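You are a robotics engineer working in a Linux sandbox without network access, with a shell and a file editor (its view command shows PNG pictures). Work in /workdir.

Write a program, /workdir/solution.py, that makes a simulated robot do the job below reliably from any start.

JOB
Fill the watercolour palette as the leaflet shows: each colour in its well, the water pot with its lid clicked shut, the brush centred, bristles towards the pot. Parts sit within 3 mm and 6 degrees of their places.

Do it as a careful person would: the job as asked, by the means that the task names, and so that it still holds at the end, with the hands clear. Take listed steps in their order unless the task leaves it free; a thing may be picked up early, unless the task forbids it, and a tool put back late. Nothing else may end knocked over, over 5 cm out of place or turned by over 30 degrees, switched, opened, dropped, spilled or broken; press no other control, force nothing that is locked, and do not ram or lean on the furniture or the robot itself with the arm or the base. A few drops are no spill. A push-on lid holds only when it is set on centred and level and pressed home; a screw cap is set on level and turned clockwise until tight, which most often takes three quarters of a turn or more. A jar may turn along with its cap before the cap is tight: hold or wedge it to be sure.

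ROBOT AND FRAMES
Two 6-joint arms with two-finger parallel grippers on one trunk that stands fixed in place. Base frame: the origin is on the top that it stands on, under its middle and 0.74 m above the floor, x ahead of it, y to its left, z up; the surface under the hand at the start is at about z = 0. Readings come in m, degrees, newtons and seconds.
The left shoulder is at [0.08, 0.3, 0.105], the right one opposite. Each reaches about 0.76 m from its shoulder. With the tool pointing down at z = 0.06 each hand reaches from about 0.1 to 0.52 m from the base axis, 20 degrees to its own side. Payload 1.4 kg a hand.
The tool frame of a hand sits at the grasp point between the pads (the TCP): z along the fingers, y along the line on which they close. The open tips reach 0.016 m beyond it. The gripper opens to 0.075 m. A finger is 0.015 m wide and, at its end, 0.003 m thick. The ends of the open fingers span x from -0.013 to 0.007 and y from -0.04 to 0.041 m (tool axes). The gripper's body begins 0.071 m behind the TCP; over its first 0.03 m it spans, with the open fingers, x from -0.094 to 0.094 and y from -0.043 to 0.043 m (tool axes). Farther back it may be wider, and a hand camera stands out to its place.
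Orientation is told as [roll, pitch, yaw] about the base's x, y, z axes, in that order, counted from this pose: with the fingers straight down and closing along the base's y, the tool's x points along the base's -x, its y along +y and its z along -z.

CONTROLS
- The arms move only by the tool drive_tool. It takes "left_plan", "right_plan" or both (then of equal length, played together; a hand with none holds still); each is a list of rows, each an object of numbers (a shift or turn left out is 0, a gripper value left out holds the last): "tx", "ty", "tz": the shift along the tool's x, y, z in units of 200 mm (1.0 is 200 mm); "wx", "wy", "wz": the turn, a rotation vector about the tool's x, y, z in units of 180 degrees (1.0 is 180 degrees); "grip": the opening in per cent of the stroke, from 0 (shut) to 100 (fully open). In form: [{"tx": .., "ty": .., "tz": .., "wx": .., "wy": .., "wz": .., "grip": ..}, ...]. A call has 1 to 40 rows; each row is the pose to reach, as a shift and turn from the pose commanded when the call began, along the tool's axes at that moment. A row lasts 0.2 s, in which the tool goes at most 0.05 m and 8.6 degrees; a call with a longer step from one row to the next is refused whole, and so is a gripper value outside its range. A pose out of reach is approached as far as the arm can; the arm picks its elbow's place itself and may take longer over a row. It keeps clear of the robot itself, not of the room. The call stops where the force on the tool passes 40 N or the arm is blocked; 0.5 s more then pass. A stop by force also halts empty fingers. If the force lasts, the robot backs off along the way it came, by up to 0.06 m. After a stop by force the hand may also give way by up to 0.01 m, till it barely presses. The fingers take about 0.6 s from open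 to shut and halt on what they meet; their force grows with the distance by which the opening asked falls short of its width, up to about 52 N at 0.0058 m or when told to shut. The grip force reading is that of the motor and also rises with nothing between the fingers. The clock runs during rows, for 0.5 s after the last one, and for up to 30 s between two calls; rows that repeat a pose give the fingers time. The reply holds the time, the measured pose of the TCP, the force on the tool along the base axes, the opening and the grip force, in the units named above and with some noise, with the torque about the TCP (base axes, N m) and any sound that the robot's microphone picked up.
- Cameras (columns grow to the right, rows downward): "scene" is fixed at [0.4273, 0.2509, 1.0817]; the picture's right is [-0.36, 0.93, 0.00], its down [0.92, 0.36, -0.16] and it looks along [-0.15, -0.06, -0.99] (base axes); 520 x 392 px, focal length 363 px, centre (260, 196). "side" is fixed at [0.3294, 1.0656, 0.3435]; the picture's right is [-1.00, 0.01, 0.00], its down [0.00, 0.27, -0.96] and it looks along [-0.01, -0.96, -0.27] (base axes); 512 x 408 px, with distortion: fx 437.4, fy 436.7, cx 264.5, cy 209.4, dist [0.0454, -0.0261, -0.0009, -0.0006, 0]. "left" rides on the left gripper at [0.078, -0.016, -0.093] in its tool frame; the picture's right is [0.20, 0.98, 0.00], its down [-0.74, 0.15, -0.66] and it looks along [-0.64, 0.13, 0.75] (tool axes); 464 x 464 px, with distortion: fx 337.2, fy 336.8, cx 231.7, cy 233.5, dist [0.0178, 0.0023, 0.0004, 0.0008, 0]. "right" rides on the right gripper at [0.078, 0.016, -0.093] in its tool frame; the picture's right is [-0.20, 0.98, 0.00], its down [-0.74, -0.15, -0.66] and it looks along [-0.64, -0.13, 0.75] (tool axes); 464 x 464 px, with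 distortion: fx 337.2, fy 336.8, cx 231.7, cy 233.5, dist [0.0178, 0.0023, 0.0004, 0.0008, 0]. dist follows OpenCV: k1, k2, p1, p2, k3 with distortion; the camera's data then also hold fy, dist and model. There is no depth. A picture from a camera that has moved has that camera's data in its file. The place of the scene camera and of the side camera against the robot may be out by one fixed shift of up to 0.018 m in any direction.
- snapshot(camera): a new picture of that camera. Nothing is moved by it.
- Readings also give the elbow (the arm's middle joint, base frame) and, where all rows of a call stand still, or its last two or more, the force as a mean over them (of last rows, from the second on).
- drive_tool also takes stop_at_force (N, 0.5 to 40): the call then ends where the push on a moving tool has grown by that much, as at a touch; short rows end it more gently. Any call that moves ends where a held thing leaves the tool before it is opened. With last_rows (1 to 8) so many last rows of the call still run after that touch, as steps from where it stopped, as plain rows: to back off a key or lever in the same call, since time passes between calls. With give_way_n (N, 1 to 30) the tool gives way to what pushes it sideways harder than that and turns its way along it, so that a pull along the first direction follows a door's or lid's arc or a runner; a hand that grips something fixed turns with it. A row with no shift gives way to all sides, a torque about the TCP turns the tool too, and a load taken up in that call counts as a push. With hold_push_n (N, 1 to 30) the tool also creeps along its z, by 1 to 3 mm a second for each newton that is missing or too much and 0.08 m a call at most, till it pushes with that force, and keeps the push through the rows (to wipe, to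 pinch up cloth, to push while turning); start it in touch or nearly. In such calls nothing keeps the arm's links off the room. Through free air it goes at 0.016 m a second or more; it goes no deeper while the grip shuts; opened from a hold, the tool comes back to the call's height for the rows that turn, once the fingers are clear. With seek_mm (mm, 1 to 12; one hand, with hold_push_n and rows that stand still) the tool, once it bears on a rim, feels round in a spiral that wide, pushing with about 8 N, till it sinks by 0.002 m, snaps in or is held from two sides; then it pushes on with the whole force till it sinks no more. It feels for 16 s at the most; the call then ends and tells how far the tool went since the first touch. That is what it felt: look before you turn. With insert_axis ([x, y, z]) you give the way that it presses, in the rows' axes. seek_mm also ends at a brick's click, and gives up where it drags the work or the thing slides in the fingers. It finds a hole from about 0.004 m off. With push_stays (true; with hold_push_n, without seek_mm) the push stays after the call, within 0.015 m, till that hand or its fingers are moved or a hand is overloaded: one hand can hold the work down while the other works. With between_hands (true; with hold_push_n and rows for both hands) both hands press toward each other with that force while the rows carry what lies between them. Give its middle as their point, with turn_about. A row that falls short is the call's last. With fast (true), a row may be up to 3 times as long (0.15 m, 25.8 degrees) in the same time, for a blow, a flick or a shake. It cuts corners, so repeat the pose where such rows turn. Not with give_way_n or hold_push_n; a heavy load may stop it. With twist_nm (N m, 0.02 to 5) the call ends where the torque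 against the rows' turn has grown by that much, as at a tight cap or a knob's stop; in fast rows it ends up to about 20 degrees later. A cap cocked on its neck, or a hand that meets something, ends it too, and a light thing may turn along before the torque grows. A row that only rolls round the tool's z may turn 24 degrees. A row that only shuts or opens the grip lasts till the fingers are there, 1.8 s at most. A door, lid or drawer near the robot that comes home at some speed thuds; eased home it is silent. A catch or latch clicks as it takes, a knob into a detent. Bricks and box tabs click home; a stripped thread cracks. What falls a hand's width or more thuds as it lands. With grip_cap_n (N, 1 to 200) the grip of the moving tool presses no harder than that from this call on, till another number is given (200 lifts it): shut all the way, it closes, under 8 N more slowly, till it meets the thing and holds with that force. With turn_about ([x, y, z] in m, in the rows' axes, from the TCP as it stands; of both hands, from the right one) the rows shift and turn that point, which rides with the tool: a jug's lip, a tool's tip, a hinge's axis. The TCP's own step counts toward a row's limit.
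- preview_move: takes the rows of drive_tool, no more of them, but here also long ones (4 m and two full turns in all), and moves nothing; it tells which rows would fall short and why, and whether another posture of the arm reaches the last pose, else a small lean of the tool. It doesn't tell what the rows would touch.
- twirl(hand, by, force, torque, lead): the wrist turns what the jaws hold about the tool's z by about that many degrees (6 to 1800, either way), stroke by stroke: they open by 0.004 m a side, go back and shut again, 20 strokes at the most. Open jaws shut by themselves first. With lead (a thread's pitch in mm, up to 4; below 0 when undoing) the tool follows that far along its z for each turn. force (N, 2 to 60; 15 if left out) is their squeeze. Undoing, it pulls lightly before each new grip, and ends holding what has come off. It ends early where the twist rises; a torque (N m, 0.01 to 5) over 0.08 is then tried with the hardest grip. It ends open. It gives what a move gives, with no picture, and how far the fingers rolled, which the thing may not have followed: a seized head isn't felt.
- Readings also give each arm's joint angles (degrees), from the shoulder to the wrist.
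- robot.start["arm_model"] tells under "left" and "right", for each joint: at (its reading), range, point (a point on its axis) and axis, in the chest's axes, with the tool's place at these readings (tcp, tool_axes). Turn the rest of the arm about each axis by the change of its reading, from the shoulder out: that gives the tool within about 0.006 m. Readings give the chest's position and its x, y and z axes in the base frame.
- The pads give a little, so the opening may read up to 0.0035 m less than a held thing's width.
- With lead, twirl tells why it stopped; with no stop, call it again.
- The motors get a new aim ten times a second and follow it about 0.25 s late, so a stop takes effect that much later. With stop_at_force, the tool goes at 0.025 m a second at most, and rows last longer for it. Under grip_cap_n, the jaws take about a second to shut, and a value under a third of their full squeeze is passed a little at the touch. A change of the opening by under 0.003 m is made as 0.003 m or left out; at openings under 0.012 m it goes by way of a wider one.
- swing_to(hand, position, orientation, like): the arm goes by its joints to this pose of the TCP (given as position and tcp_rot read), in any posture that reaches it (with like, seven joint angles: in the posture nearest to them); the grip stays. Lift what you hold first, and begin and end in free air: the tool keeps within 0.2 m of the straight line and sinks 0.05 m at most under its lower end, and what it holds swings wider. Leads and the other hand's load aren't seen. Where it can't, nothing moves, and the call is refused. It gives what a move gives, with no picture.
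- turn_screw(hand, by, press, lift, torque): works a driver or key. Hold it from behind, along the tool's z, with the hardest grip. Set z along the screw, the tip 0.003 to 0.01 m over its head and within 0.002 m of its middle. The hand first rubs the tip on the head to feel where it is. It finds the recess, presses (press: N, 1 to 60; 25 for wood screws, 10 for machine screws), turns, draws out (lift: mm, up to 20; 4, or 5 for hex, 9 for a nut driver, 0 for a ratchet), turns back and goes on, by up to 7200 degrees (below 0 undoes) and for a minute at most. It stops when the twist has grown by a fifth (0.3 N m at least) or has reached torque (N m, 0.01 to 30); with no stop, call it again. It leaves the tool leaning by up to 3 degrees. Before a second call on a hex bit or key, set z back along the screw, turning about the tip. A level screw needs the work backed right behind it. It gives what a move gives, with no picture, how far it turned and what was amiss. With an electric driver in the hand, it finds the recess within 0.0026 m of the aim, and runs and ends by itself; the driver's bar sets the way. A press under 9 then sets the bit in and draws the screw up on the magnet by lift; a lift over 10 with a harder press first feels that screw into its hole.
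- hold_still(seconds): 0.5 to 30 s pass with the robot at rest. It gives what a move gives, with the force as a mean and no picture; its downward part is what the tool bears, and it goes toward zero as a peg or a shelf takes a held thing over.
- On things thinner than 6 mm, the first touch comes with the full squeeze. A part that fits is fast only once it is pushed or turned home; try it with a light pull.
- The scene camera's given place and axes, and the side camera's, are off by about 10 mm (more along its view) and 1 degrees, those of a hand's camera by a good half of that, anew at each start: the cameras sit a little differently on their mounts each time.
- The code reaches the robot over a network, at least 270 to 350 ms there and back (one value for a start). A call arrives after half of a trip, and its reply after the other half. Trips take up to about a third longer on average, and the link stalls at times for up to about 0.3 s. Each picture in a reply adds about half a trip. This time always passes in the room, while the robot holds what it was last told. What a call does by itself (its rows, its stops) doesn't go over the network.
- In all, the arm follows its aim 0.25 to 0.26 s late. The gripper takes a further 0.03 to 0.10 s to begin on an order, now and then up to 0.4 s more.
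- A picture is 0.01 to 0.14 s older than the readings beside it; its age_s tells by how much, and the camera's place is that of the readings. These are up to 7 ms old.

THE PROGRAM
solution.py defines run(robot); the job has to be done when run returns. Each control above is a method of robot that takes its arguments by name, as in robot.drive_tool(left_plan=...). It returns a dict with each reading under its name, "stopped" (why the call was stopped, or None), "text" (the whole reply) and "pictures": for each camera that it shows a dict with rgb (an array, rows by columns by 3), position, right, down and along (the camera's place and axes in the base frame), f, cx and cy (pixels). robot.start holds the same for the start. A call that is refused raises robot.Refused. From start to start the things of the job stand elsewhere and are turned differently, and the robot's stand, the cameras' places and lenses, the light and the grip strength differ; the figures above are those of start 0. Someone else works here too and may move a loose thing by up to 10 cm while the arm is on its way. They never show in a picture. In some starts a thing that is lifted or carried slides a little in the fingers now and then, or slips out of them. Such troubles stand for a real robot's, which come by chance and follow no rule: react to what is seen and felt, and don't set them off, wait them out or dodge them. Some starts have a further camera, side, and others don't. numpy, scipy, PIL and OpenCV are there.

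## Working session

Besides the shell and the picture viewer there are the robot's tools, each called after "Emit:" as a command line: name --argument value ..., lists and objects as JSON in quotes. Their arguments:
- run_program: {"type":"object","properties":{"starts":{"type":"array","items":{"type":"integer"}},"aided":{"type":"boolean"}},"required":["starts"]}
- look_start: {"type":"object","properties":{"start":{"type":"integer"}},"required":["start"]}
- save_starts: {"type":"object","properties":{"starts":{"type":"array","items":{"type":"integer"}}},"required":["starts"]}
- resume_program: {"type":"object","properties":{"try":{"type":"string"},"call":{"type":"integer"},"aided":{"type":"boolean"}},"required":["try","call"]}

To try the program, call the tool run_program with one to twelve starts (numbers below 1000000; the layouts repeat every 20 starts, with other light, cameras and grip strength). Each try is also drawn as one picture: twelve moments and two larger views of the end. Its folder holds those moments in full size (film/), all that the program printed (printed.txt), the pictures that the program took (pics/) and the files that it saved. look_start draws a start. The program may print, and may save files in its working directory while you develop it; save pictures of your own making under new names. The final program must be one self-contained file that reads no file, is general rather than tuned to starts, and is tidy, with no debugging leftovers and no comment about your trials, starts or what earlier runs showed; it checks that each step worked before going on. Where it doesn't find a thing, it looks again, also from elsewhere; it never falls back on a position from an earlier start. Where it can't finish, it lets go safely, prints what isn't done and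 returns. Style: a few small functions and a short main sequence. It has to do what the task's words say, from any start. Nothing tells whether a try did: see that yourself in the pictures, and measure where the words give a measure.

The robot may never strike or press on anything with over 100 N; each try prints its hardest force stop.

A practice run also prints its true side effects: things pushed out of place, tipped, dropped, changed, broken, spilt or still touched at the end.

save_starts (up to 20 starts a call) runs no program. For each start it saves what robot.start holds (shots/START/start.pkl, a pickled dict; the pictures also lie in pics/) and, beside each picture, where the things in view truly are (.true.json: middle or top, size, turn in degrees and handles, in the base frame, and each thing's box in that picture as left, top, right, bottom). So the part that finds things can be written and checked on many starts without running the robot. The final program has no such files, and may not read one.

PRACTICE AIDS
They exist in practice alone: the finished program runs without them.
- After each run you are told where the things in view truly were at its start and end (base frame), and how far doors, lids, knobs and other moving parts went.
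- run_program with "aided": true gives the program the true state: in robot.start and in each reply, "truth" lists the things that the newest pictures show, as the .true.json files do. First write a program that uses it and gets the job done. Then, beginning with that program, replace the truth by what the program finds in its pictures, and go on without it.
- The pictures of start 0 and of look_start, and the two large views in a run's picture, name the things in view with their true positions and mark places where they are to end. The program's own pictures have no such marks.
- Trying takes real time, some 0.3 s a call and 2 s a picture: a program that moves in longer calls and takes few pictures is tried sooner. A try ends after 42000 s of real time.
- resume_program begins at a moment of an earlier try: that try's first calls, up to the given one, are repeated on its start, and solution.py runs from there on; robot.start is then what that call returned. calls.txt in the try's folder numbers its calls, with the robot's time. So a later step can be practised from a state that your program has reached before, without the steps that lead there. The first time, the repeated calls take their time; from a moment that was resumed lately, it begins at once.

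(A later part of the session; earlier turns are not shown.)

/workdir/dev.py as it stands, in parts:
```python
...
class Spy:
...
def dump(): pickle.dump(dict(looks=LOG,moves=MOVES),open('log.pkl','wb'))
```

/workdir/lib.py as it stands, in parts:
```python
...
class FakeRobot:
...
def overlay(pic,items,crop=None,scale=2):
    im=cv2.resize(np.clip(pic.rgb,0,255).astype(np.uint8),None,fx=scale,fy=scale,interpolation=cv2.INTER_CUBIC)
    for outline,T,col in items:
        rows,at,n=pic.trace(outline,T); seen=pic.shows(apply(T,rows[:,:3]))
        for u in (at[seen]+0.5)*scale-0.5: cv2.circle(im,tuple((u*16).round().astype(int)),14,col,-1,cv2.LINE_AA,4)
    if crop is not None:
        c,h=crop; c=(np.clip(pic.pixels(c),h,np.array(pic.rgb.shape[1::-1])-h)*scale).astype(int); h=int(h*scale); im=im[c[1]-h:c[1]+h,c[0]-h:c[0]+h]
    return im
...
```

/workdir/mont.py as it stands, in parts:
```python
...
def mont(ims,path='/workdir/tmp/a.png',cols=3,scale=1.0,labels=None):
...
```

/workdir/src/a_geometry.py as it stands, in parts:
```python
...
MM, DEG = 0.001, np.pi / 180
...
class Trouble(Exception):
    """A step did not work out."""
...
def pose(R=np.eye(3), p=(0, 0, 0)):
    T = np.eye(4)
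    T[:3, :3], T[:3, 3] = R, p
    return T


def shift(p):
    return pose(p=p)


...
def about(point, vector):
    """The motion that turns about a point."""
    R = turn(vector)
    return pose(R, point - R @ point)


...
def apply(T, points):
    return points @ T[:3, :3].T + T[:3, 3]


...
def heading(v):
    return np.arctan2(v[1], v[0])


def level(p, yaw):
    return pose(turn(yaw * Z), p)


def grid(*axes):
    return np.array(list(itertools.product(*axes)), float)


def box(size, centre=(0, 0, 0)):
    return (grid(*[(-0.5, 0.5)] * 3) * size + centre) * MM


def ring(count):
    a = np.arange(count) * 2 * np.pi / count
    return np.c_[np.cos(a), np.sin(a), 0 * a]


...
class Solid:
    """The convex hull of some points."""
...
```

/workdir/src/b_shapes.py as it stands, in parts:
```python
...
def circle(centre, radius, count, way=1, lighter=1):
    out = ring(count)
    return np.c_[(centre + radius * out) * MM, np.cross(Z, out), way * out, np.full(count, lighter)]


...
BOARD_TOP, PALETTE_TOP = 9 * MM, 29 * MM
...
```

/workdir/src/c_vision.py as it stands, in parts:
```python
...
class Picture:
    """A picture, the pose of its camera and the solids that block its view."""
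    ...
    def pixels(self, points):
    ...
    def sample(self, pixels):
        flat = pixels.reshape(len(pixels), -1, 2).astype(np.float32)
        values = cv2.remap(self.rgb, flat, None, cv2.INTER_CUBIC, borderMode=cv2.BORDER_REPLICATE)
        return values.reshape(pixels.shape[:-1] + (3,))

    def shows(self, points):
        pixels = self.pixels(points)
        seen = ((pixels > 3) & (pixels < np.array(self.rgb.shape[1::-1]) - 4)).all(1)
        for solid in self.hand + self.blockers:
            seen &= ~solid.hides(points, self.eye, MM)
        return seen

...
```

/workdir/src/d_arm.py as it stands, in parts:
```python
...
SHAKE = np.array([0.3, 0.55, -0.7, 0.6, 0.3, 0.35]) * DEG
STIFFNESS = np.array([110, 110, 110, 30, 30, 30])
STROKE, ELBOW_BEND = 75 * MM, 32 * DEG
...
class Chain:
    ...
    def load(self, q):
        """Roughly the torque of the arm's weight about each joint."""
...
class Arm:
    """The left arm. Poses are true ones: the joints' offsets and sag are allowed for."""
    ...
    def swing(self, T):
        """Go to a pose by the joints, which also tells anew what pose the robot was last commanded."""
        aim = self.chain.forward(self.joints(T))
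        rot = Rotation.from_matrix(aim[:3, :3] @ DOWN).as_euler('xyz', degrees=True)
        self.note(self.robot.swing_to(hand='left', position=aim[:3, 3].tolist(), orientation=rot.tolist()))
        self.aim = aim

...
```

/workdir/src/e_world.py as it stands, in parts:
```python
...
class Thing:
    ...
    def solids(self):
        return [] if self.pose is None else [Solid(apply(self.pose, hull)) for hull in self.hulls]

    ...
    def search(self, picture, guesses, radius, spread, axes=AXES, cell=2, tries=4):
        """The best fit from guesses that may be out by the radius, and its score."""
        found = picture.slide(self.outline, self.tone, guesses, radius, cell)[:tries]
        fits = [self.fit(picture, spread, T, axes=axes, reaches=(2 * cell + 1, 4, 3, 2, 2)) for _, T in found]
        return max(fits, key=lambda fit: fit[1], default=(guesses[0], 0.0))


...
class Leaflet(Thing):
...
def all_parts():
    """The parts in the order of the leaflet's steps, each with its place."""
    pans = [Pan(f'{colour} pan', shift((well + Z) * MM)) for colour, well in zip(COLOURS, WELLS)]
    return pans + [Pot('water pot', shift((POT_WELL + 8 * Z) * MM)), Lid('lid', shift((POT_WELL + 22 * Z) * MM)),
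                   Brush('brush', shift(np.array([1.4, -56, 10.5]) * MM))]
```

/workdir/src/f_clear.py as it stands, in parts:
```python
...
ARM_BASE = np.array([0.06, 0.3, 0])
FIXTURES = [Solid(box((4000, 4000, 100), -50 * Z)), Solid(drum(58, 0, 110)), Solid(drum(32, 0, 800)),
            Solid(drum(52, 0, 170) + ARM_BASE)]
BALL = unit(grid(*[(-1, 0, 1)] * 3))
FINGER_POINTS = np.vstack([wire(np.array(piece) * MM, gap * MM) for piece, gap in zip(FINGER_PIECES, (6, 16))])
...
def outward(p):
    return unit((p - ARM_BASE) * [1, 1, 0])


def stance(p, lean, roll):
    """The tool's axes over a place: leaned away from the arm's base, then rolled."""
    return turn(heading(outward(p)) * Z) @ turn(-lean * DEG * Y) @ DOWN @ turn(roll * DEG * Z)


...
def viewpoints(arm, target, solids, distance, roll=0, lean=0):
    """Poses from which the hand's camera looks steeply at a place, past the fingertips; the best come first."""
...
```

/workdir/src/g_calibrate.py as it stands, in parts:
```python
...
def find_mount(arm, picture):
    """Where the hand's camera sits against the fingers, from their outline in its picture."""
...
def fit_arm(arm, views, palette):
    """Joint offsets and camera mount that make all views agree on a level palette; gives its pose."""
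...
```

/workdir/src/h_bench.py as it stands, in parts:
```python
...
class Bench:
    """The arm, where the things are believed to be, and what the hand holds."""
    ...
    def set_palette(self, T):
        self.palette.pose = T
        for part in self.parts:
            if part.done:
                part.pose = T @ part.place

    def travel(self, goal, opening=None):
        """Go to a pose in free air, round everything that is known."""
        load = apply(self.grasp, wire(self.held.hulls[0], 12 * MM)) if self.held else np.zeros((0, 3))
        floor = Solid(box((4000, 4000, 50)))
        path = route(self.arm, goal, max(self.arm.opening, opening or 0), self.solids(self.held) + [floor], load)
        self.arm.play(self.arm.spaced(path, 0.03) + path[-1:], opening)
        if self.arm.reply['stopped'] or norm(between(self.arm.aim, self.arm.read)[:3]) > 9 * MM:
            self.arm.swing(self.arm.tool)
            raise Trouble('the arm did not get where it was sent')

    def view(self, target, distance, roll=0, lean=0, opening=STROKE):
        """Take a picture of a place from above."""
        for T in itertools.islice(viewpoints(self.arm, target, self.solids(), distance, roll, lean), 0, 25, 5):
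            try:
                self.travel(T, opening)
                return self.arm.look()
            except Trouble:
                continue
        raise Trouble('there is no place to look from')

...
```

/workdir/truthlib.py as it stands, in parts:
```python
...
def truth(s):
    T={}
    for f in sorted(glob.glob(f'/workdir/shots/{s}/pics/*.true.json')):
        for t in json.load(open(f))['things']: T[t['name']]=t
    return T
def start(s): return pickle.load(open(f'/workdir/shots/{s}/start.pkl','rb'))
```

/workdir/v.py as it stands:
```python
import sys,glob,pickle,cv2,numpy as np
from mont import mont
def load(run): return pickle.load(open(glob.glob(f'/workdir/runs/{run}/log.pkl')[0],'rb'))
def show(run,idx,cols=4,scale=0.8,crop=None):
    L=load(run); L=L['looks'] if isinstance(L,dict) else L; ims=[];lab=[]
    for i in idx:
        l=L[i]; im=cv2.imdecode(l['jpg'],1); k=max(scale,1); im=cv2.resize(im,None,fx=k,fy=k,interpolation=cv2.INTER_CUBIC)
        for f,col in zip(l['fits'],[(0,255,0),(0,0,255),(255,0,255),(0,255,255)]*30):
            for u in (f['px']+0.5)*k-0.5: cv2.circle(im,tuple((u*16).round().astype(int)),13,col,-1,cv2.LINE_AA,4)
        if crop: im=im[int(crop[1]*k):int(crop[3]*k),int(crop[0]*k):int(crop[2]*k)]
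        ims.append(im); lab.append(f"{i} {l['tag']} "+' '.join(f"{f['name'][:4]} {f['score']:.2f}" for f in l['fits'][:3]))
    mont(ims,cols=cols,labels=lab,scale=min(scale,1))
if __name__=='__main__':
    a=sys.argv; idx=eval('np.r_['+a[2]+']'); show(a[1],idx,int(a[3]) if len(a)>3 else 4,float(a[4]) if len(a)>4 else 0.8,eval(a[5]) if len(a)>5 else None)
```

```bash
cd /workdir && ls shots/0 shots/0/pics; python3 - <<'E'
import json
t=json.load(open('/workdir/shots/3/pics/'+[f for f in __import__('os').listdir('/workdir/shots/3/pics') if 'scene' in f and 'true' in f][0]))
print(json.dumps(t)[:3000])
E
```

```text
shots/0:
pics
start.pkl

shots/0/pics:
000_left.json
000_left.png
000_left.true.json
000_right.json
000_right.png
000_right.true.json
000_scene.json
000_scene.png
000_scene.true.json
000_side.json
000_side.png
000_side.true.json
{"time_s": 0.0, "things": [{"name": "beech palette", "centre": [0.375, 0.163, 0.028], "size": [0.25, 0.15, 0.037], "yaw": -135.0, "tilt": 0, "foot_top_z": [0.009, 0.046], "box": [172, 192, 315, 301]}, {"name": "white watercolour pan", "centre": [0.242, 0.041, 0.016], "size": [0.024, 0.036, 0.014], "yaw": -78.0, "tilt": 0, "foot_top_z": [0.009, 0.023], "box": [318, 214, 338, 231]}, {"name": "yellow watercolour pan", "centre": [0.568, 0.299, 0.016], "size": [0.024, 0.036, 0.014], "yaw": -132.0, "tilt": 0, "foot_top_z": [0.009, 0.023], "box": [115, 252, 133, 274]}, {"name": "orange watercolour pan", "centre": [0.223, -0.157, 0.011], "size": [0.024, 0.036, 0.014], "yaw": -90.0, "tilt": 25, "foot_top_z": [0.0, 0.022], "box": [364, 141, 384, 158]}, {"name": "red watercolour pan", "centre": [0.625, 0.39, 0.012], "size": [0.024, 0.036, 0.014], "yaw": 103.0, "tilt": 14, "foot_top_z": [0.0, 0.024], "box": [64, 283, 86, 299]}, {"name": "pink watercolour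 pan", "centre": [0.487, 0.354, 0.016], "size": [0.024, 0.036, 0.014], "yaw": -173.0, "tilt": 0, "foot_top_z": [0.009, 0.023], "box": [134, 295, 154, 318]}, {"name": "purple watercolour pan", "centre": [0.11, 0.049, 0.016], "size": [0.024, 0.036, 0.014], "yaw": -86.0, "tilt": 0, "foot_top_z": [0.009, 0.023], "box": [376, 245, 398, 263]}, {"name": "blue watercolour pan", "centre": [0.556, 0.454, 0.012], "size": [0.024, 0.036, 0.014], "yaw": -155.0, "tilt": 31, "foot_top_z": [0.0, 0.024], "box": [78, 327, 94, 348]}, {"name": "green watercolour pan", "centre": [0.117, 0.164, 0.007], "size": [0.024, 0.036, 0.014], "yaw": -53.0, "tilt": 0, "foot_top_z": [0.0, 0.014], "box": [350, 297, 372, 314]}, {"name": "brown watercolour pan", "centre": [0.617, 0.313, 0.016], "size": [0.024, 0.036, 0.014], "yaw": -105.0, "tilt": 0, "foot_top_z": [0.009, 0.023], "box": [89, 247, 111, 269]}, {"name": "black watercolour pan", "centre": [0.501, 0.129, 0.016], "size": [0.024, 0.036, 0.014], "yaw": 96.0, "tilt": 0, "foot_top_z": [0.009, 0.023], "box": [185, 197, 206, 214]}, {"name": "steel water pot", "centre": [0.286, -0.018, 0.027], "size": [0.044, 0.044, 0.036], "yaw": -135.0, "tilt": 0, "foot_top_z": [0.009, 0.045], "box": [309, 174, 332, 200]}, {"name": "wash brush", "centre": [0.288, 0.247, 0.022], "size": [0.173, 0.012, 0.012], "yaw": -135.0, "tilt": 9, "foot_top_z": [0.016, 0.029], "box": [218, 288, 305, 318]}, {"name": "teal pot lid", "centre": [0.152, -0.083, 0.012], "size": [0.05, 0.05, 0.012], "yaw": 153.0, "tilt": 15, "foot_top_z": [-0.002, 0.026], "box": [379, 179, 404, 203]}, {"name": "watercolour palette leaflet", "centre": [0.548, -0.01, 0.133], "size": [0.42, 0.193, 0.265], "yaw": -135.0, "tilt": 0, "foot_top_z": [0.0, 0.265], "box": [69, 20, 315, 212]}]}
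```

```bash
cd /workdir && cat mont.py truthlib.py; python3 - <<'E'
from lib import *
mont([start(s)['pictures']['scene']['rgb'] for s in range(0,12)],cols=4,labels=[str(s) for s in range(12)],scale=0.95)
E
```

```text
import cv2,numpy as np,pickle
def mont(ims,path='/workdir/tmp/a.png',cols=3,scale=1.0,labels=None):
    ims=[cv2.resize(np.ascontiguousarray(i),None,fx=scale,fy=scale,interpolation=cv2.INTER_CUBIC if scale>1 else cv2.INTER_AREA) for i in ims]
    H=max(i.shape[0] for i in ims);W=max(i.shape[1] for i in ims);n=len(ims);rws=-(-n//cols)
    o=np.zeros((H*rws,W*min(cols,n),3),np.uint8)
    for k,i in enumerate(ims):
        if i.ndim==2: i=np.dstack([i]*3)
        y,x=k//cols*H,k%cols*W; o[y:y+i.shape[0],x:x+i.shape[1]]=i
        if labels: cv2.putText(o,str(labels[k]),(x+3,y+14),0,0.5,(0,0,0),3);cv2.putText(o,str(labels[k]),(x+3,y+14),0,0.5,(255,255,0),1)
    cv2.imwrite(path,o[:,:,::-1])
import json,glob,pickle,numpy as np
def truth(s):
    T={}
    for f in sorted(glob.glob(f'/workdir/shots/{s}/pics/*.true.json')):
        for t in json.load(open(f))['things']: T[t['name']]=t
    return T
def start(s): return pickle.load(open(f'/workdir/shots/{s}/start.pkl','rb'))
```

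View /workdir/tmp/a.png

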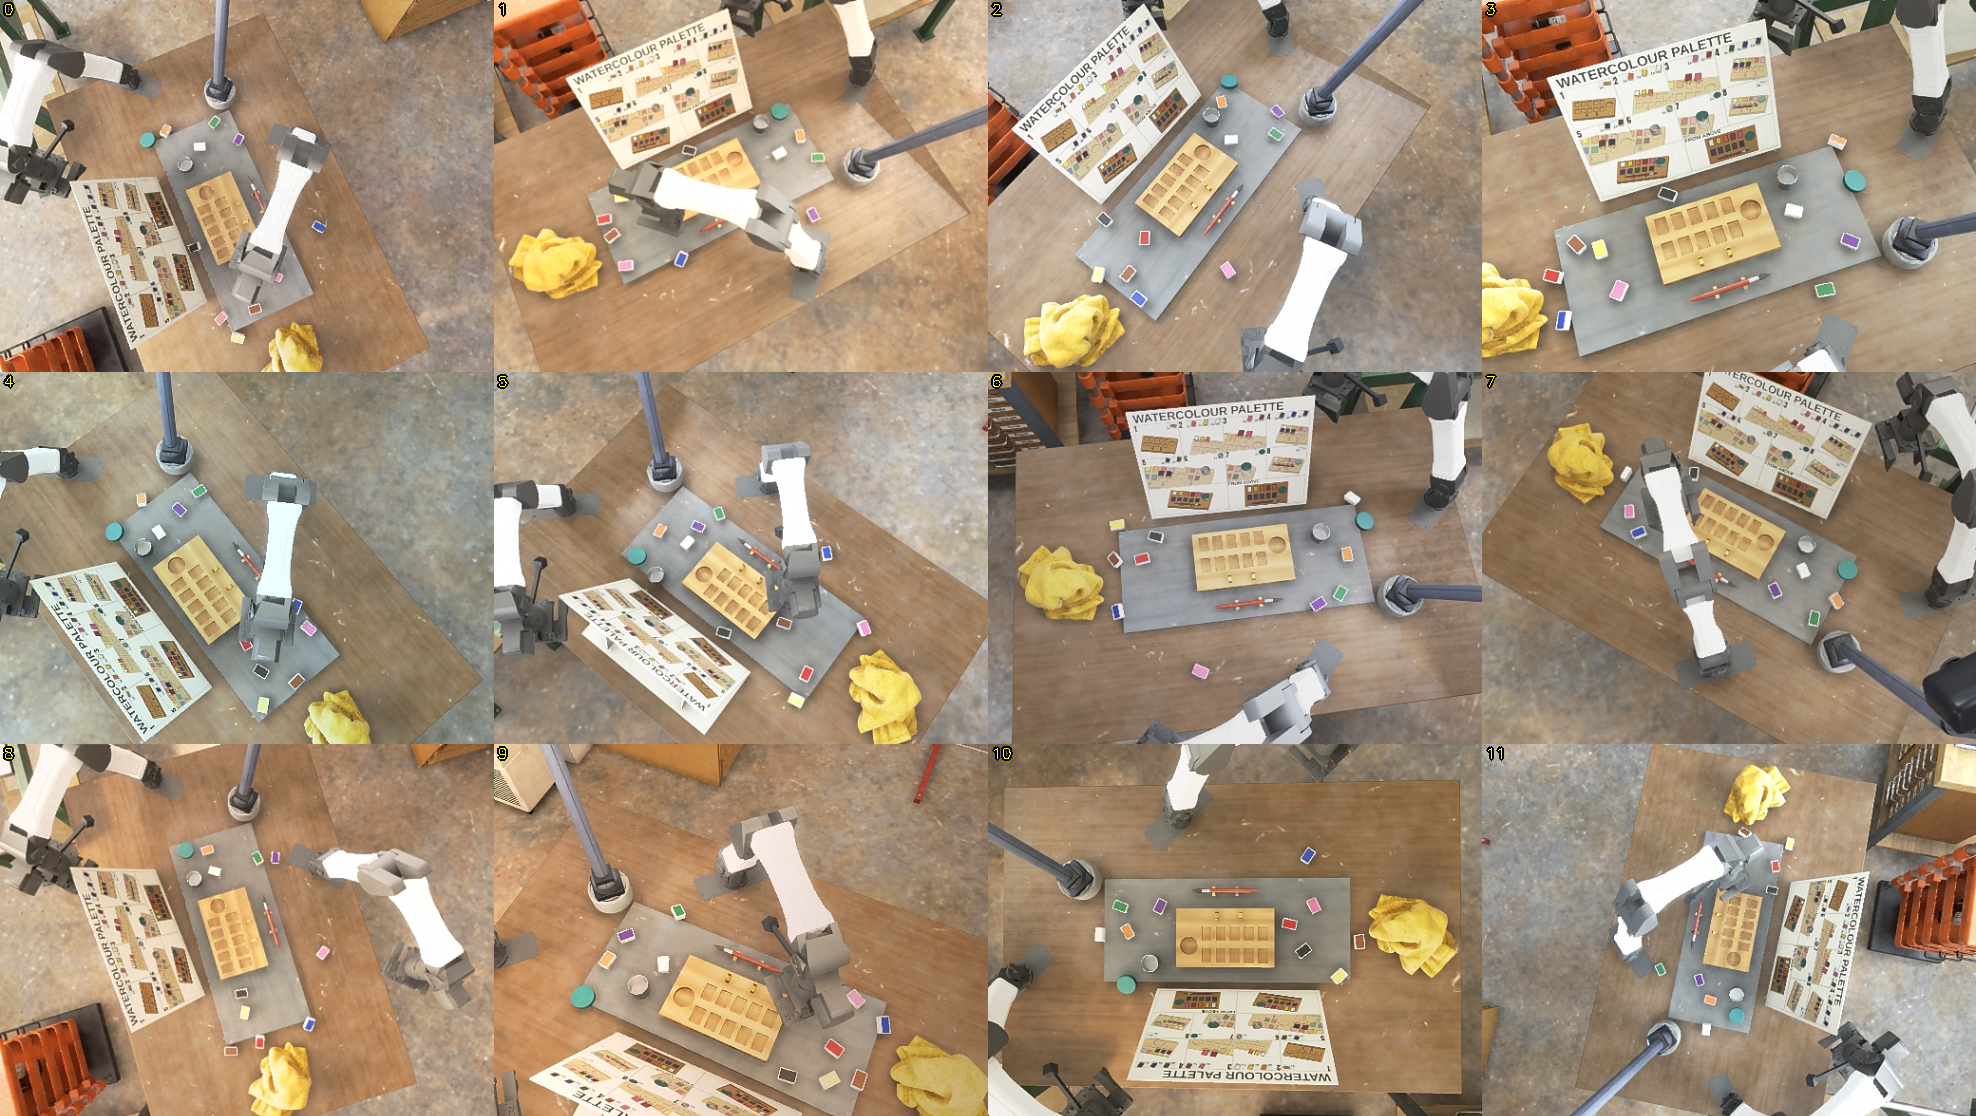

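```bash
cd /workdir && python3 - <<'E'
from lib import *
for s in range(20):
    st=start(s); print(s,np.round(st['left_position'],2),np.round(st['left_tcp_rot']),np.round(st['right_position'],2),np.round(st['right_tcp_rot']),list(st['pictures']), [ (n[:5],t['tilt']) for n,t in truth(s).items() if t['tilt']>33 or ('pot' in n and t['tilt']>0)])
print(np.degrees(Arm(FakeRobot(0)).chain.limits))
E
```

```text
0 [0.4  0.3  0.12] [-0.  1.  0.] [ 0.4  -0.3   0.12] [ 0.  2. -0.] ['scene', 'right', 'left', 'side'] [('teal ', 11)]
1 [0.4  0.3  0.11] [-0.  1.  0.] [ 0.4  -0.3   0.12] [0. 2. 0.] ['scene', 'right', 'left', 'side'] []
2 [0.21 0.62 0.11] [1. 0. 0.] [ 0.4  -0.3   0.12] [ 0.  2. -0.] ['scene', 'right', 'left', 'side'] [('teal ', 16)]
3 [0.23 0.61 0.11] [ 1. -0.  0.] [ 0.4  -0.3   0.12] [0. 2. 0.] ['scene', 'right', 'left', 'side'] [('teal ', 15)]
4 [0.4  0.3  0.11] [-0.  1.  0.] [ 0.4  -0.3   0.12] [0. 1. 0.] ['scene', 'right', 'left', 'side'] [('teal ', 16)]
5 [0.39 0.3  0.12] [-0.  2.  0.] [ 0.4  -0.3   0.12] [ 0.  2. -0.] ['scene', 'right', 'left', 'side'] []
6 [0.19 0.63 0.11] [ 1. -0.  0.] [ 0.4  -0.3   0.12] [ 0.  2. -0.] ['scene', 'right', 'left', 'side'] [('teal ', 13)]
7 [0.4  0.3  0.12] [-0.  1.  0.] [ 0.39 -0.3   0.12] [0. 2. 0.] ['scene', 'right', 'left', 'side'] [('brown', 90)]
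8 [0.2  0.63 0.12] [ 1. -0.  0.] [ 0.39 -0.3   0.12] [0. 2. 0.] ['scene', 'right', 'left', 'side'] []
9 [0.4  0.3  0.11] [-0.  1.  0.] [ 0.4  -0.3   0.12] [0. 2. 0.] ['scene', 'right', 'left', 'side'] []
10 [0.19 0.63 0.11] [1. 0. 0.] [ 0.4  -0.3   0.12] [ 0.  2. -0.] ['scene', 'right', 'left', 'side'] [('teal ', 18)]
11 [0.4  0.3  0.11] [-0.  1.  0.] [ 0.4  -0.3   0.12] [ 0.  2. -0.] ['scene', 'right', 'left', 'side'] []
12 [0.4  0.3  0.11] [-0.  1.  0.] [ 0.4  -0.3   0.12] [0. 2. 0.] ['scene', 'right', 'left', 'side'] []
13 [0.4  0.3  0.11] [-0.  1.  0.] [ 0.4  -0.3   0.12] [ 0.  2. -1.] ['scene', 'right', 'left', 'side'] []
14 [0.4 0.3 0.1] [-0.  1.  0.] [ 0.4  -0.3   0.12] [0. 1. 0.] ['scene', 'right', 'left', 'side'] [('red h', 90)]
15 [0.19 0.63 0.11] [ 1. -0.  0.] [ 0.4  -0.3   0.12] [0. 2. 0.] ['scene', 'right', 'left', 'side'] [('teal ', 12)]
16 [0.4  0.3  0.11] [-0.  1.  0.] [ 0.4  -0.3   0.12] [0. 2. 0.] ['scene', 'right', 'left', 'side'] []
17 [0.4  0.3  0.12] [-0.  1.  0.] [ 0.4  -0.3   0.12] [ 0.  2. -0.] ['scene', 'right', 'left', 'side'] [('teal ', 21)]
18 [0.4  0.3  0.11] [-0.  1. -0.] [ 0.4  -0.3   0.12] [0. 2. 0.] ['scene', 'right', 'left', 'side'] [('teal ', 19)]
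19 [0.21 0.62 0.11] [1. 0. 0.] [ 0.4  -0.3   0.12] [0. 2. 0.] ['scene', 'right', 'left', 'side'] []
[[-148.  173.]
 [ -88.  118.]
 [   2.  175.]
 [ -88.   88.]
 [   2.  178.]
 [-118.  118.]]
```

```bash
cd /workdir && python3 - <<'E'
from lib import *
known=set(truth(3))
for s in range(20):
    print(s,[(n,t['centre'],t['size'],t['tilt']) for n,t in truth(s).items() if n not in known])
mont([start(s)['pictures']['scene']['rgb'] for s in range(12,20)],cols=4,labels=[str(s) for s in range(12,20)],scale=0.95)
E
```

```text
0 [('watercolour board', [0.361, 0.177, 0.009], [0.64, 0.27, 0.019], 0)]
1 [('watercolour board', [0.379, 0.18, 0.009], [0.64, 0.27, 0.019], 0)]
2 []
3 []
4 [('watercolour board', [0.361, 0.177, 0.009], [0.64, 0.27, 0.019], 0)]
5 [('watercolour board', [0.361, 0.177, 0.009], [0.64, 0.27, 0.019], 0)]
6 []
7 [('watercolour board', [0.361, 0.181, 0.009], [0.64, 0.27, 0.019], 0)]
8 []
9 [('watercolour board', [0.361, 0.177, 0.009], [0.64, 0.27, 0.019], 0)]
10 []
11 [('watercolour board', [0.361, 0.177, 0.009], [0.64, 0.27, 0.019], 0)]
12 [('watercolour board', [0.361, 0.177, 0.009], [0.64, 0.27, 0.019], 0)]
13 [('watercolour board', [0.361, 0.177, 0.009], [0.64, 0.27, 0.019], 0)]
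14 [('watercolour board', [0.361, 0.177, 0.009], [0.64, 0.27, 0.019], 0), ('red hand wheel', [0.349, 0.361, -0.179], [0.054, 0.054, 0.024], 90)]
15 []
16 [('watercolour board', [0.376, 0.176, 0.009], [0.64, 0.27, 0.019], 0)]
17 [('watercolour board', [0.325, 0.212, 0.009], [0.64, 0.27, 0.019], 0)]
18 [('watercolour board', [0.361, 0.177, 0.009], [0.64, 0.27, 0.019], 0)]
19 []
```

View /workdir/tmp/a.png

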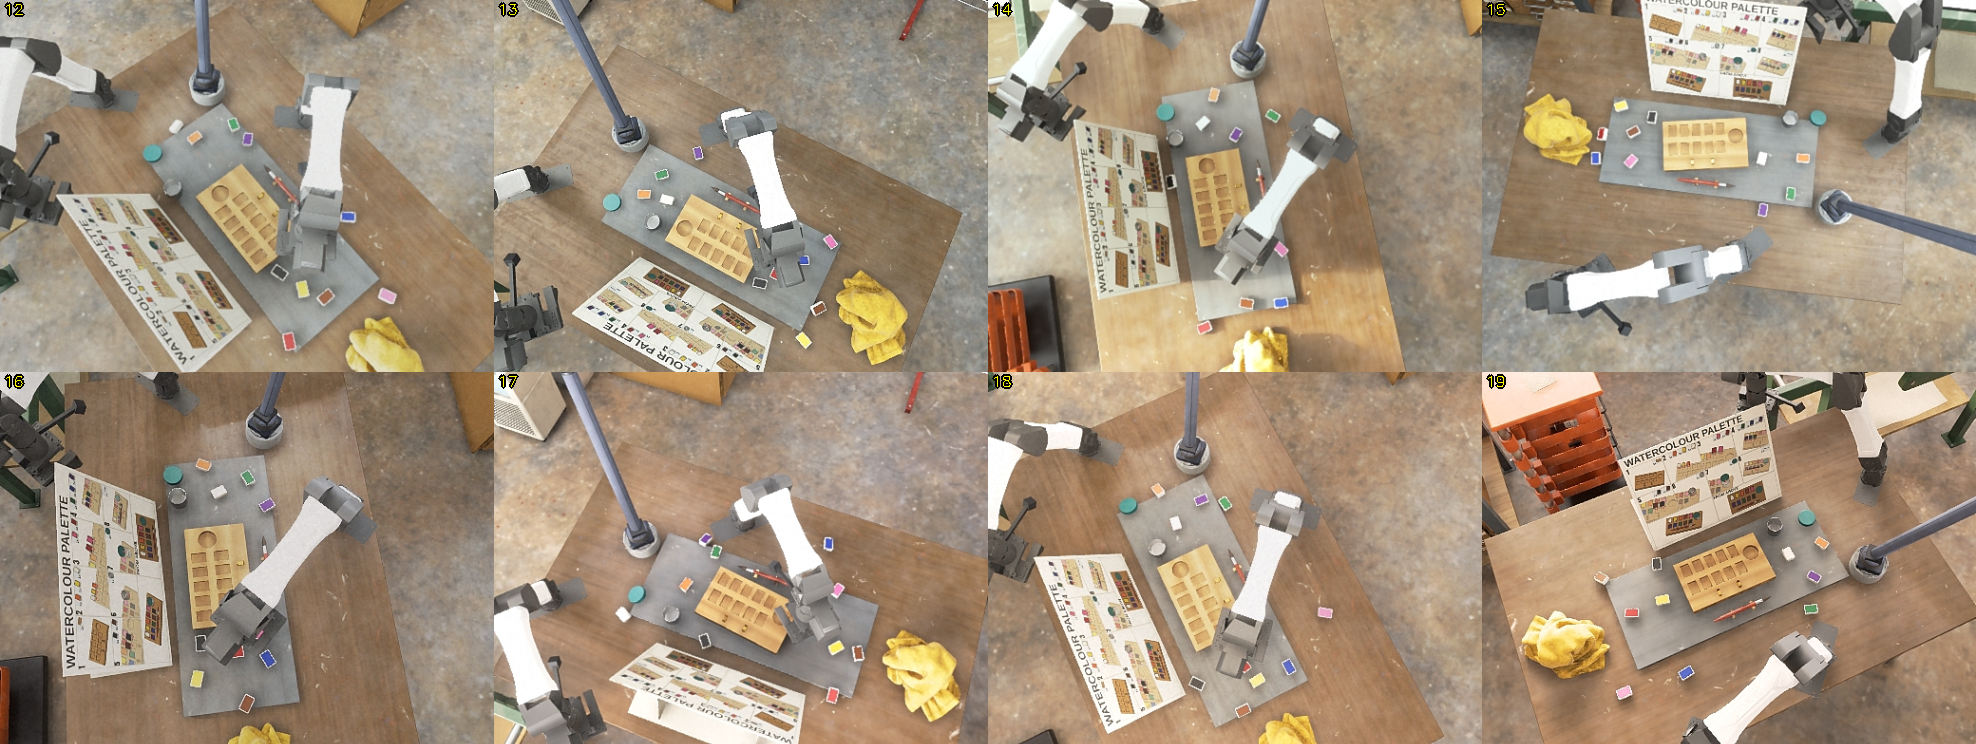

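```bash
cd /workdir && cat > src/i_survey.py <<'E'


# ---------------------------------------------------------------- finding the large things

PLAN = np.dstack(np.meshgrid(np.arange(0, 0.9, 0.002), np.arange(-0.4, 0.8, 0.002), [0.015], indexing='ij'))
ASIDE = np.array([[0.17, 0.62, 0.14], [0.05, 0.6, 0.2]])


def headings(p, step, turns=360):
    return [level(p, yaw * DEG) for yaw in range(0, turns, step)]


def levelled(T, height):
    return level(np.r_[T[:2, 3], height], heading(T[:, 0]))


def mounds(picture):
    """Corners of hulls round the large yellow things that lie about, such as a rag."""
    plan = picture.sample(picture.pixels(PLAN))
    yellow = (plan[..., 1] - plan[..., 2] > 55) & picture.shows(PLAN.reshape(-1, 3)).reshape(PLAN.shape[:2])
    count, labels = cv2.connectedComponents(cv2.morphologyEx(yellow.astype(np.uint8), cv2.MORPH_OPEN, np.ones((15, 15))))
    patches = [PLAN[labels == label] * [1, 1, 0] for label in range(1, count)]
    rims = [points[ConvexHull(points[:, :2]).vertices] for points in patches if len(points) > 1200]
    return [np.vstack([rim, 0.6 * rim + 0.4 * rim.mean(0) + 0.05 * Z]) for rim in rims]


def overview(bench):
    """Move the arm aside and find the palette in the fixed camera's picture."""
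    for place in ASIDE:
        bench.travel(pose(stance(place, 0, 0), place))
        scene = Picture(bench.robot.snapshot(camera='scene')['pictures']['scene'])
        guesses = headings((0.35, 0.15, PALETTE_TOP), 3)
        T, score = bench.palette.search(scene, guesses, 0.25, (30, 30, 25, 1, 1, 2), tries=12)
        if score > 0.4:
            bench.set_palette(levelled(T, PALETTE_TOP))
            return scene, inv(T) @ scene.pose
    raise Trouble('the palette is not in sight')


def furnish(bench, scene, camera):
    """Place the board, the leaflet and any clutter by where the picture shows them beside the palette."""
    scene.pose, scene.blockers = bench.palette.pose @ camera, []
    for thing, height in ((bench.board, BOARD_TOP), (bench.leaflet, 0)):
        guesses = headings(np.r_[bench.palette.pose[:2, 3], height], 3)
        T, score = thing.search(scene, guesses, 0.35, (20, 20, 3, 0.3, 0.3, 2), tries=12)
        thing.pose = levelled(T, height) if score > 0.35 else None
        print(thing.name, score)
    scene.blockers = bench.leaflet.solids() + [Solid(apply(bench.palette.pose, box((270, 170, 40))))]
    bench.clutter = [Solid(corners) for corners in mounds(scene)]


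def calibrate(bench):
    """Look at the palette from several sides to learn where the hand truly is."""
    arm, palette, views = bench.arm, bench.palette, []
    if bench.leaflet.pose is not None:
        bench.clutter.append(Solid(apply(bench.leaflet.pose, np.vstack([corner + 0.025 * BALL for corner in Leaflet.hulls[0]]))))
    for aside, roll, lean, distance in ((0, 0, 0, 0.24), (50, -75, 0, 0.18), (50, 50, 20, 0.2), (-40, 100, 10, 0.18),
                                        (-40, -25, 30, 0.18), (0, -100, 10, 0.22), (-20, 25, -10, 0.18)):
        middle = palette.pose[:3, 3]
        picture = bench.view(middle + aside * MM * outward(middle), distance, roll, lean)
        guesses = [shift(up * Z) @ about(middle, yaw * DEG * Z) @ palette.pose for yaw in range(-6, 7, 2) for up in (-0.01, 0, 0.01)]
        T, score = palette.search(picture, guesses, 0.05, (20, 20, 20, 4, 4, 4))
        print('calibration view', score)
        if score > 0.5:
            views.append((arm.angles, inv(picture.pose) @ T))
            palette.pose = levelled(T, PALETTE_TOP)
    if len(views) < 4:
        raise Trouble('the hand does not see the palette well enough')
    palette.pose, error = fit_arm(arm, views, palette.pose)
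    print('offsets', np.degrees(arm.offsets), error)


def get_ready(bench):
    arm = bench.arm
    arm.mount, _ = find_mount(arm, Picture(bench.robot.start['pictures']['left']))
    bench.robot.swing_to(hand='right', position=[0.28, -0.4, 0.14], orientation=[0, -5, -25])
    arm.swing(shift(0.03 * Z) @ arm.tool)
    scene, camera = overview(bench)
    furnish(bench, scene, camera)
    calibrate(bench)
    furnish(bench, scene, camera)


# ---------------------------------------------------------------- finding the parts

def sweep(bench, centre, radius):
    """Pictures from the hand that cover the table round a place, the nearest ground first."""
    points = grid(np.arange(0.03, 0.75, 0.03), np.arange(-0.3, 0.75, 0.03), [0.015])
    points = points[(norm(points - centre, axis=1) < radius) & (np.abs(norm(points - ARM_BASE, axis=1) - 0.385) < 0.285)]
    if bench.leaflet.pose is not None:
        local = apply(inv(bench.leaflet.pose), points)
        points = points[(local[:, 1] < -0.12) | (np.abs(local[:, 0]) > 0.23) & (local[:, 1] < 0)]
    for solid in FIXTURES[1:] + bench.clutter:
        points = points[solid.distance(points) > 0]
    points = points[np.argsort(norm(points - centre, axis=1))]
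    while len(points):
        target = points[norm(points - points[0], axis=1) < 0.11].mean(0)
        target = target if norm(points - target, axis=1).min() < 0.03 else points[0]
        left = norm(points - target, axis=1) > 0.035
        try:
            picture = bench.view(target, 0.23)
        except Trouble:
            points = points[left]
            continue
        picture.blockers = bench.leaflet.solids() + FIXTURES[1:]
        seen = np.all([picture.shows(points + 0.02 * side) for side in ring(4)], 0) & (norm(points - picture.eye, axis=1) < 0.33)
        points = points[left & ~seen]
        yield picture
E
python3 - <<'E'
import re
p='/workdir/src/h_bench.py'; s=open(p).read()
s=s.replace("""        for T in itertools.islice(viewpoints(self.arm, target, self.solids(), distance, roll, lean), 0, 25, 5):""","""        for T in itertools.islice(viewpoints(self.arm, target, self.solids() + [FLOOR], distance, roll, lean), 0, 25, 5):""")
s=s.replace("""        floor = Solid(box((4000, 4000, 50)))
""","").replace("+ [floor], load","+ [FLOOR], load")
open(p,'w').write(s)
p='/workdir/src/f_clear.py'; s=open(p).read()
s=s.replace("BALL = unit","FLOOR = Solid(box((4000, 4000, 60)))\nBALL = unit")
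open(p,'w').write(s)
p='/workdir/src/d_arm.py'; s=open(p).read()
s=s.replace("np.array([110, 110, 110, 30, 30, 30])","np.array([80, 80, 80, 22, 22, 22])")
open(p,'w').write(s)
p='/workdir/src/e_world.py'; s=open(p).read()
s=s.replace("POT_WELL + 22 * Z","POT_WELL + 23 * Z")
open(p,'w').write(s)
E
cat > x7.py <<'E'
def run(robot):
    b=Bench(Spy(robot))
    try:
        get_ready(b); print('palette',b.palette.pose[:3,3]*1000,'clutter',[s.centre*1000 for s in b.clutter])
        n=0
        for p in sweep(b,b.palette.pose[:3,3],0.45): n+=1
        print(n,'views',b.arm.reply['t'],time.process_time())
    except Trouble as e: print('TROUBLE',e)
    finally:
        dump(); pickle.dump(dict(palette=b.palette.pose,board=b.board.pose,leaflet=b.leaflet.pose,clutter=[(c.planes,c.centre,c.radius) for c in b.clutter],offsets=b.arm.offsets,mount=b.arm.mount),open('world.pkl','wb'))
E
cat > t11.py <<'E'
from lib import *
ims=[];lab=[]
for s in range(20):
    b=Bench(FakeRobot(s)); scene=Picture(start(s)['pictures']['scene']); t0=time.time()
    T,score=b.palette.search(scene,headings((0.35,0.15,PALETTE_TOP),3),0.25,(30,30,25,1,1,2),tries=12); b.set_palette(levelled(T,PALETTE_TOP))
    furnish(b,scene,inv(T)@scene.pose); M=mounds(scene); print(s,score,[m.mean(0) for m in M],time.time()-t0)
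    scene.blockers=[]
    im=overlay(scene,[(t.outline,t.pose,(0,255,0)) for t in (b.palette,b.board,b.leaflet) if t.pose is not None],scale=1)
    for m in M:
        for u in scene.pixels(m): cv2.circle(im,tuple(u.astype(int)),2,(255,0,0),-1)
    ims.append(im); lab.append(s)
mont(ims,cols=5,labels=lab,scale=0.75)
E
python3 t11.py | paste - - -
```

```text
board 0.7564636607414305	leaflet 0.8486282801884802	0 0.7412738637620426 [array([0.66, 0.51, 0.03])] 0.9888107776641846
board 0.6431530922833429	leaflet 0.5330468941571787	1 0.4947039778548181 [array([0.72, 0.48, 0.03])] 0.9953420162200928
board 0.8247216167354747	leaflet 0.5171634060219741	2 0.8746436478957097 [array([0.69, 0.53, 0.03])] 1.0108497142791748
board 0.8310915771031887	leaflet 0.5310438480023392	3 0.8763181834120807 [array([0.61, 0.52, 0.03])] 1.1575922966003418
board 0.7284561564479083	leaflet 0.8383791481043407	4 0.8526648416815289 [array([0.65, 0.51, 0.03])] 1.0143945217132568
board 0.7454193840786818	leaflet 0.6446562026316678	5 0.8314862946302076 [array([0.71, 0.53, 0.03])] 0.9896495342254639
board 0.8265949077071207	leaflet 0.651028968720894	6 0.8576074683228736 [array([0.69, 0.52, 0.03])] 1.0166206359863281
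board 0.6847813266900854	leaflet 0.590486502300876	7 0.7612032147137077 [array([0.7 , 0.5 , 0.03])] 0.9884805679321289
board 0.8298932656617634	leaflet 0.9039234702880617	8 0.8082923565638951 [array([0.68, 0.49, 0.03])] 0.9116039276123047
board 0.7381724077629024	leaflet 0.5327809388443113	9 0.8311137856308182 [array([0.7 , 0.52, 0.03])] 1.0690662860870361
board 0.7976316666772842	leaflet 0.9238517454946791	10 0.8210039317600776 [array([0.71, 0.51, 0.03])] 1.0097813606262207
board 0.729086216450332	leaflet 0.9285539504691951	11 0.820421980493937 [array([0.68, 0.52, 0.03])] 0.900115966796875
board 0.6850704339948599	leaflet 0.5982488421221916	12 0.7637359429271053 [array([0.65, 0.52, 0.02])] 0.9821147918701172
board 0.7409498826726851	leaflet 0.5546890161705433	13 0.8145497632299575 [array([0.71, 0.5 , 0.03])] 0.9728355407714844
board 0.7182597941172335	leaflet 0.9022438853767781	14 0.7241395656874366 [array([0.62, 0.54, 0.03])] 1.0060160160064697
board 0.7907627304230994	leaflet 0.6884875750710213	15 0.7978381447426874 [array([0.7 , 0.51, 0.03])] 1.0000576972961426
board 0.7524243768079993	leaflet 0.807734271946031	16 0.7255565062767563 [] 1.0477817058563232
board 0.6526756165539421	leaflet 0.6826255097315612	17 0.76441188628817 [array([0.7 , 0.57, 0.03])] 0.9950881004333496
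board 0.7375066328731545	leaflet 0.7515510667618406	18 0.7687145574460559 [array([0.65, 0.49, 0.02])] 1.0012931823730469
board 0.8450962166626783	leaflet 0.5647405895257281	19 0.8762497003610806 [array([0.69, 0.53, 0.03])] 0.9644773006439209
```

View /workdir/tmp/a.png

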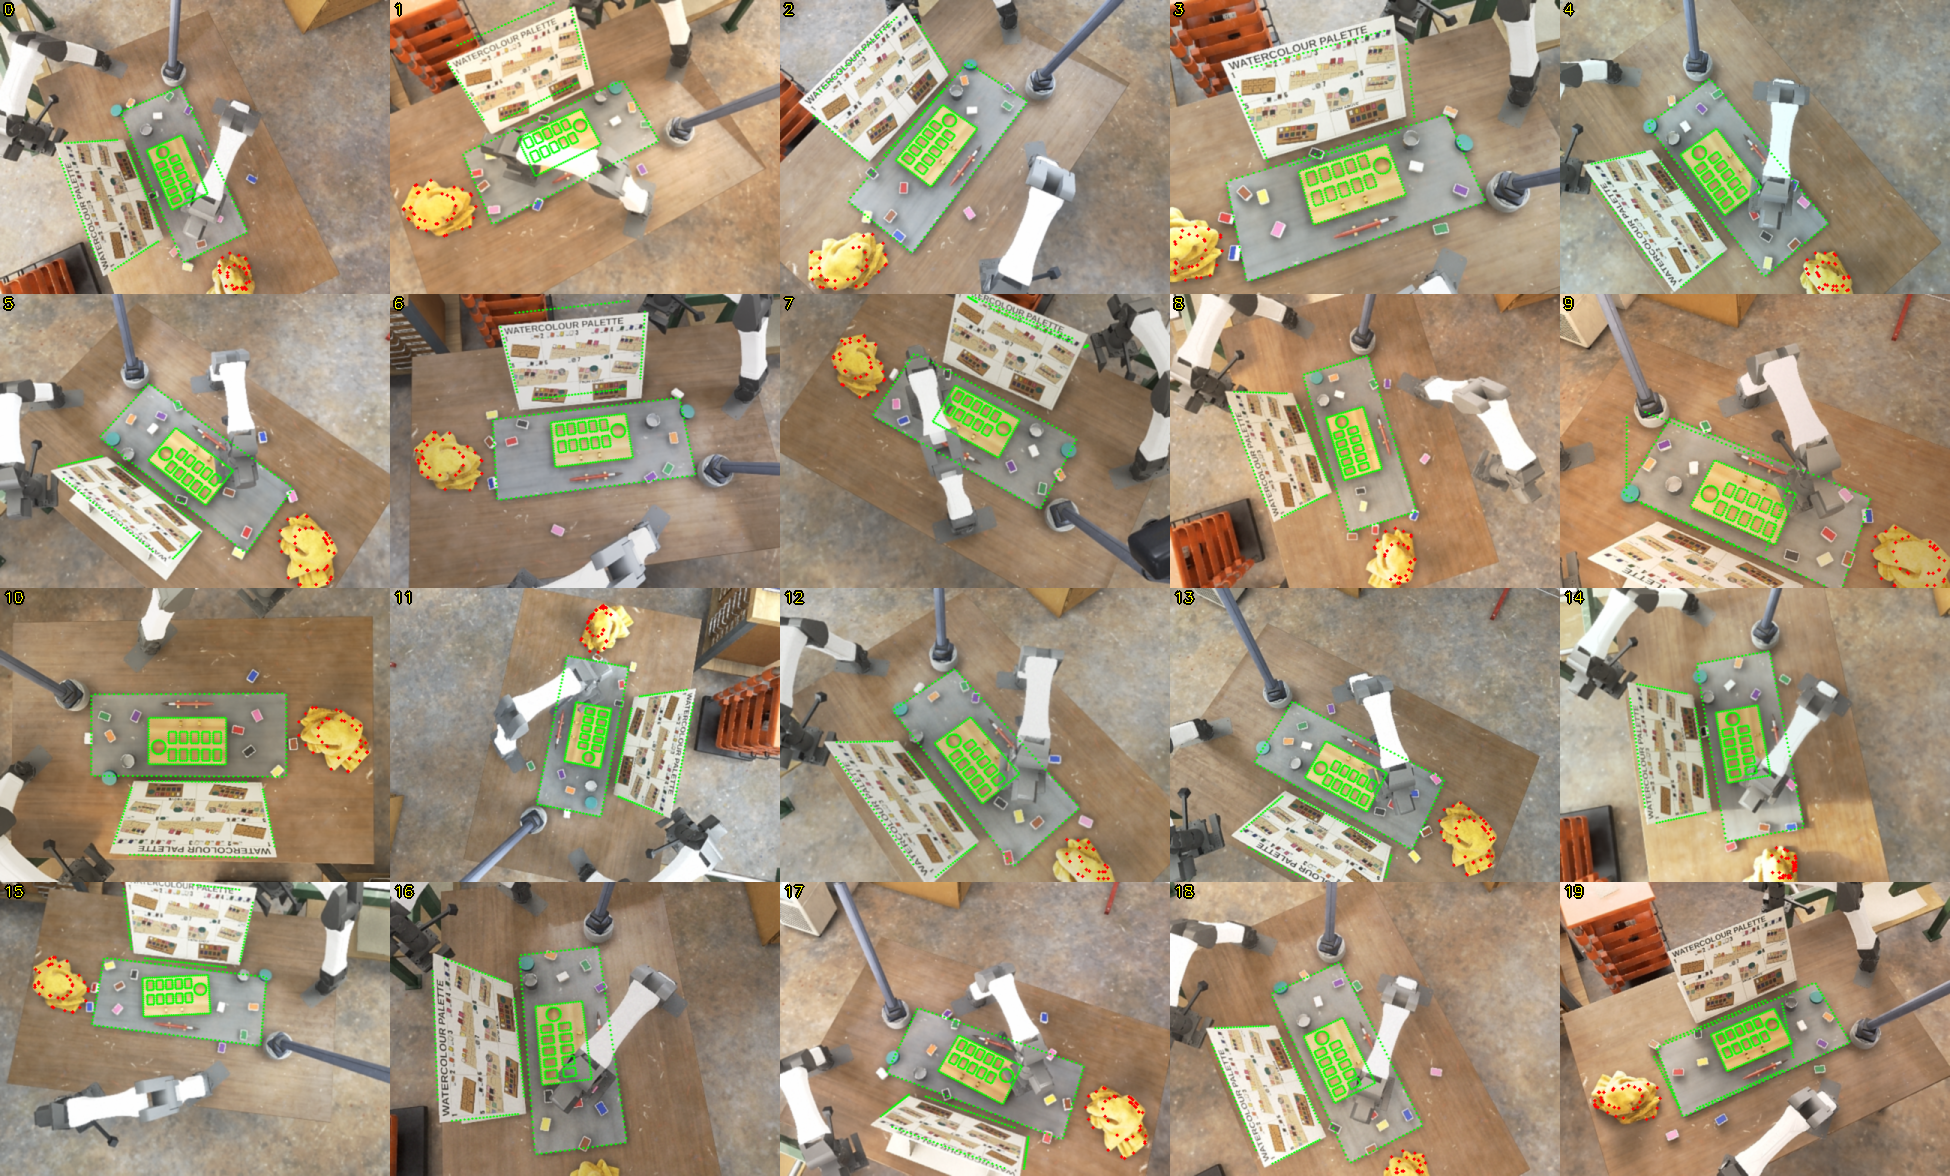

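```bash
cd /workdir && python3 - <<'E'
p='/workdir/src/i_survey.py'; s=open(p).read()
s=s.replace("""    for thing, height in ((bench.board, BOARD_TOP), (bench.leaflet, 0)):
        guesses = headings(np.r_[bench.palette.pose[:2, 3], height], 3)
        T, score = thing.search(scene, guesses, 0.35, (20, 20, 3, 0.3, 0.3, 2), tries=12)
        thing.pose = levelled(T, height) if score > 0.35 else None
""","""    for thing, height, away in ((bench.board, BOARD_TOP, 0), (bench.leaflet, 0, 0.25)):
        guesses = [T @ shift(away * Y) for T in headings(np.r_[bench.palette.pose[:2, 3], height], 2)]
        T, score = thing.search(scene, guesses, 0.15, (20, 20, 3, 0.3, 0.3, 2), tries=12)
        thing.pose = levelled(T, height) if score > 0.35 else None
""").replace(" for points in patches if len(points) > 1200]"," for points in patches]")
open(p,'w').write(s)
E
sed -i 's/print(s,score,.*/t=truth(s).get("watercolour palette leaflet"); P=truth(s)["beech palette"]; P=level(np.r_[P["centre"][:2],0.029],P["yaw"]*DEG); print(s,len(M),mmdeg(between(level(np.r_[t["centre"][:2],0],t["yaw"]*DEG),P@inv(b.palette.pose)@b.leaflet.pose))[[0,1,5]].round() if t else "")/' t11.py; python3 t11.py | cut -c1-22 | paste - - -
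```

```text
board 0.75687677106267	leaflet 0.915790238392	0 1 [-0. -2. -0.]
board 0.64539037734070	leaflet 0.920126070503	1 1 [-1. -0.  0.]
board 0.82455550880719	leaflet 0.898003315194	2 1 [ 1. -1. -0.]
board 0.83175147951432	leaflet 0.926116462382	3 1 [-0. -0.  0.]
board 0.72878712227973	leaflet 0.953005768868	4 1 [-2. -1.  0.]
board 0.74794550166941	leaflet 0.833253428763	5 1 [-2. -1. -0.]
board 0.82664497432991	leaflet 0.932431902932	6 1 [-0. -1. -0.]
board 0.68478132669008	leaflet 0.936866088584	7 1 [-1. -1.  1.]
board 0.82989187165929	leaflet 0.912308827539	8 2 [-1. -1.  0.]
board 0.73817240776290	leaflet 0.940734837507	9 1 [-0. -1. -0.]
board 0.79750608804477	leaflet 0.927546069311	10 1 [-0. -1. -0.]
board 0.73147498880855	leaflet 0.934118378673	11 2 [ 0. -1.  0.]
board 0.68502173511423	leaflet 0.816591381713	12 1 [-3. -1. -0.]
board 0.74058363716409	leaflet 0.948612299147	13 1 [-1. -1.  0.]
board 0.71876626942189	leaflet 0.908355416790	14 3 
board 0.79076294287387	leaflet 0.924372797663	15 1 [-1. -1.  1.]
board 0.75277982983205	leaflet 0.829529088372	16 0 [ 1.  0. -0.]
board 0.65267561655394	leaflet 0.846510613963	17 1 [ 0. -1.  0.]
board 0.73823481388645	leaflet 0.950782554992	18 1 [-0. -1.  0.]
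board 0.84559624906410	leaflet 0.816964199134	19 1 [-1. -1. -1.]
```

```bash
cd /workdir && python3 - <<'E'
from lib import *
ims=[]
for s in range(20):
    p=Picture(start(s)['pictures']['scene']); r,g,b=np.moveaxis(p.rgb,-1,0); m=(g-b)-(r-g)
    im=p.rgb.astype(np.uint8).copy(); im[m>35]=(255,0,255); im[m>55]=(0,0,255); ims.append(im)
mont(ims,cols=5,scale=0.6,labels=list(range(20)))
E
```

```text
(no output)
```

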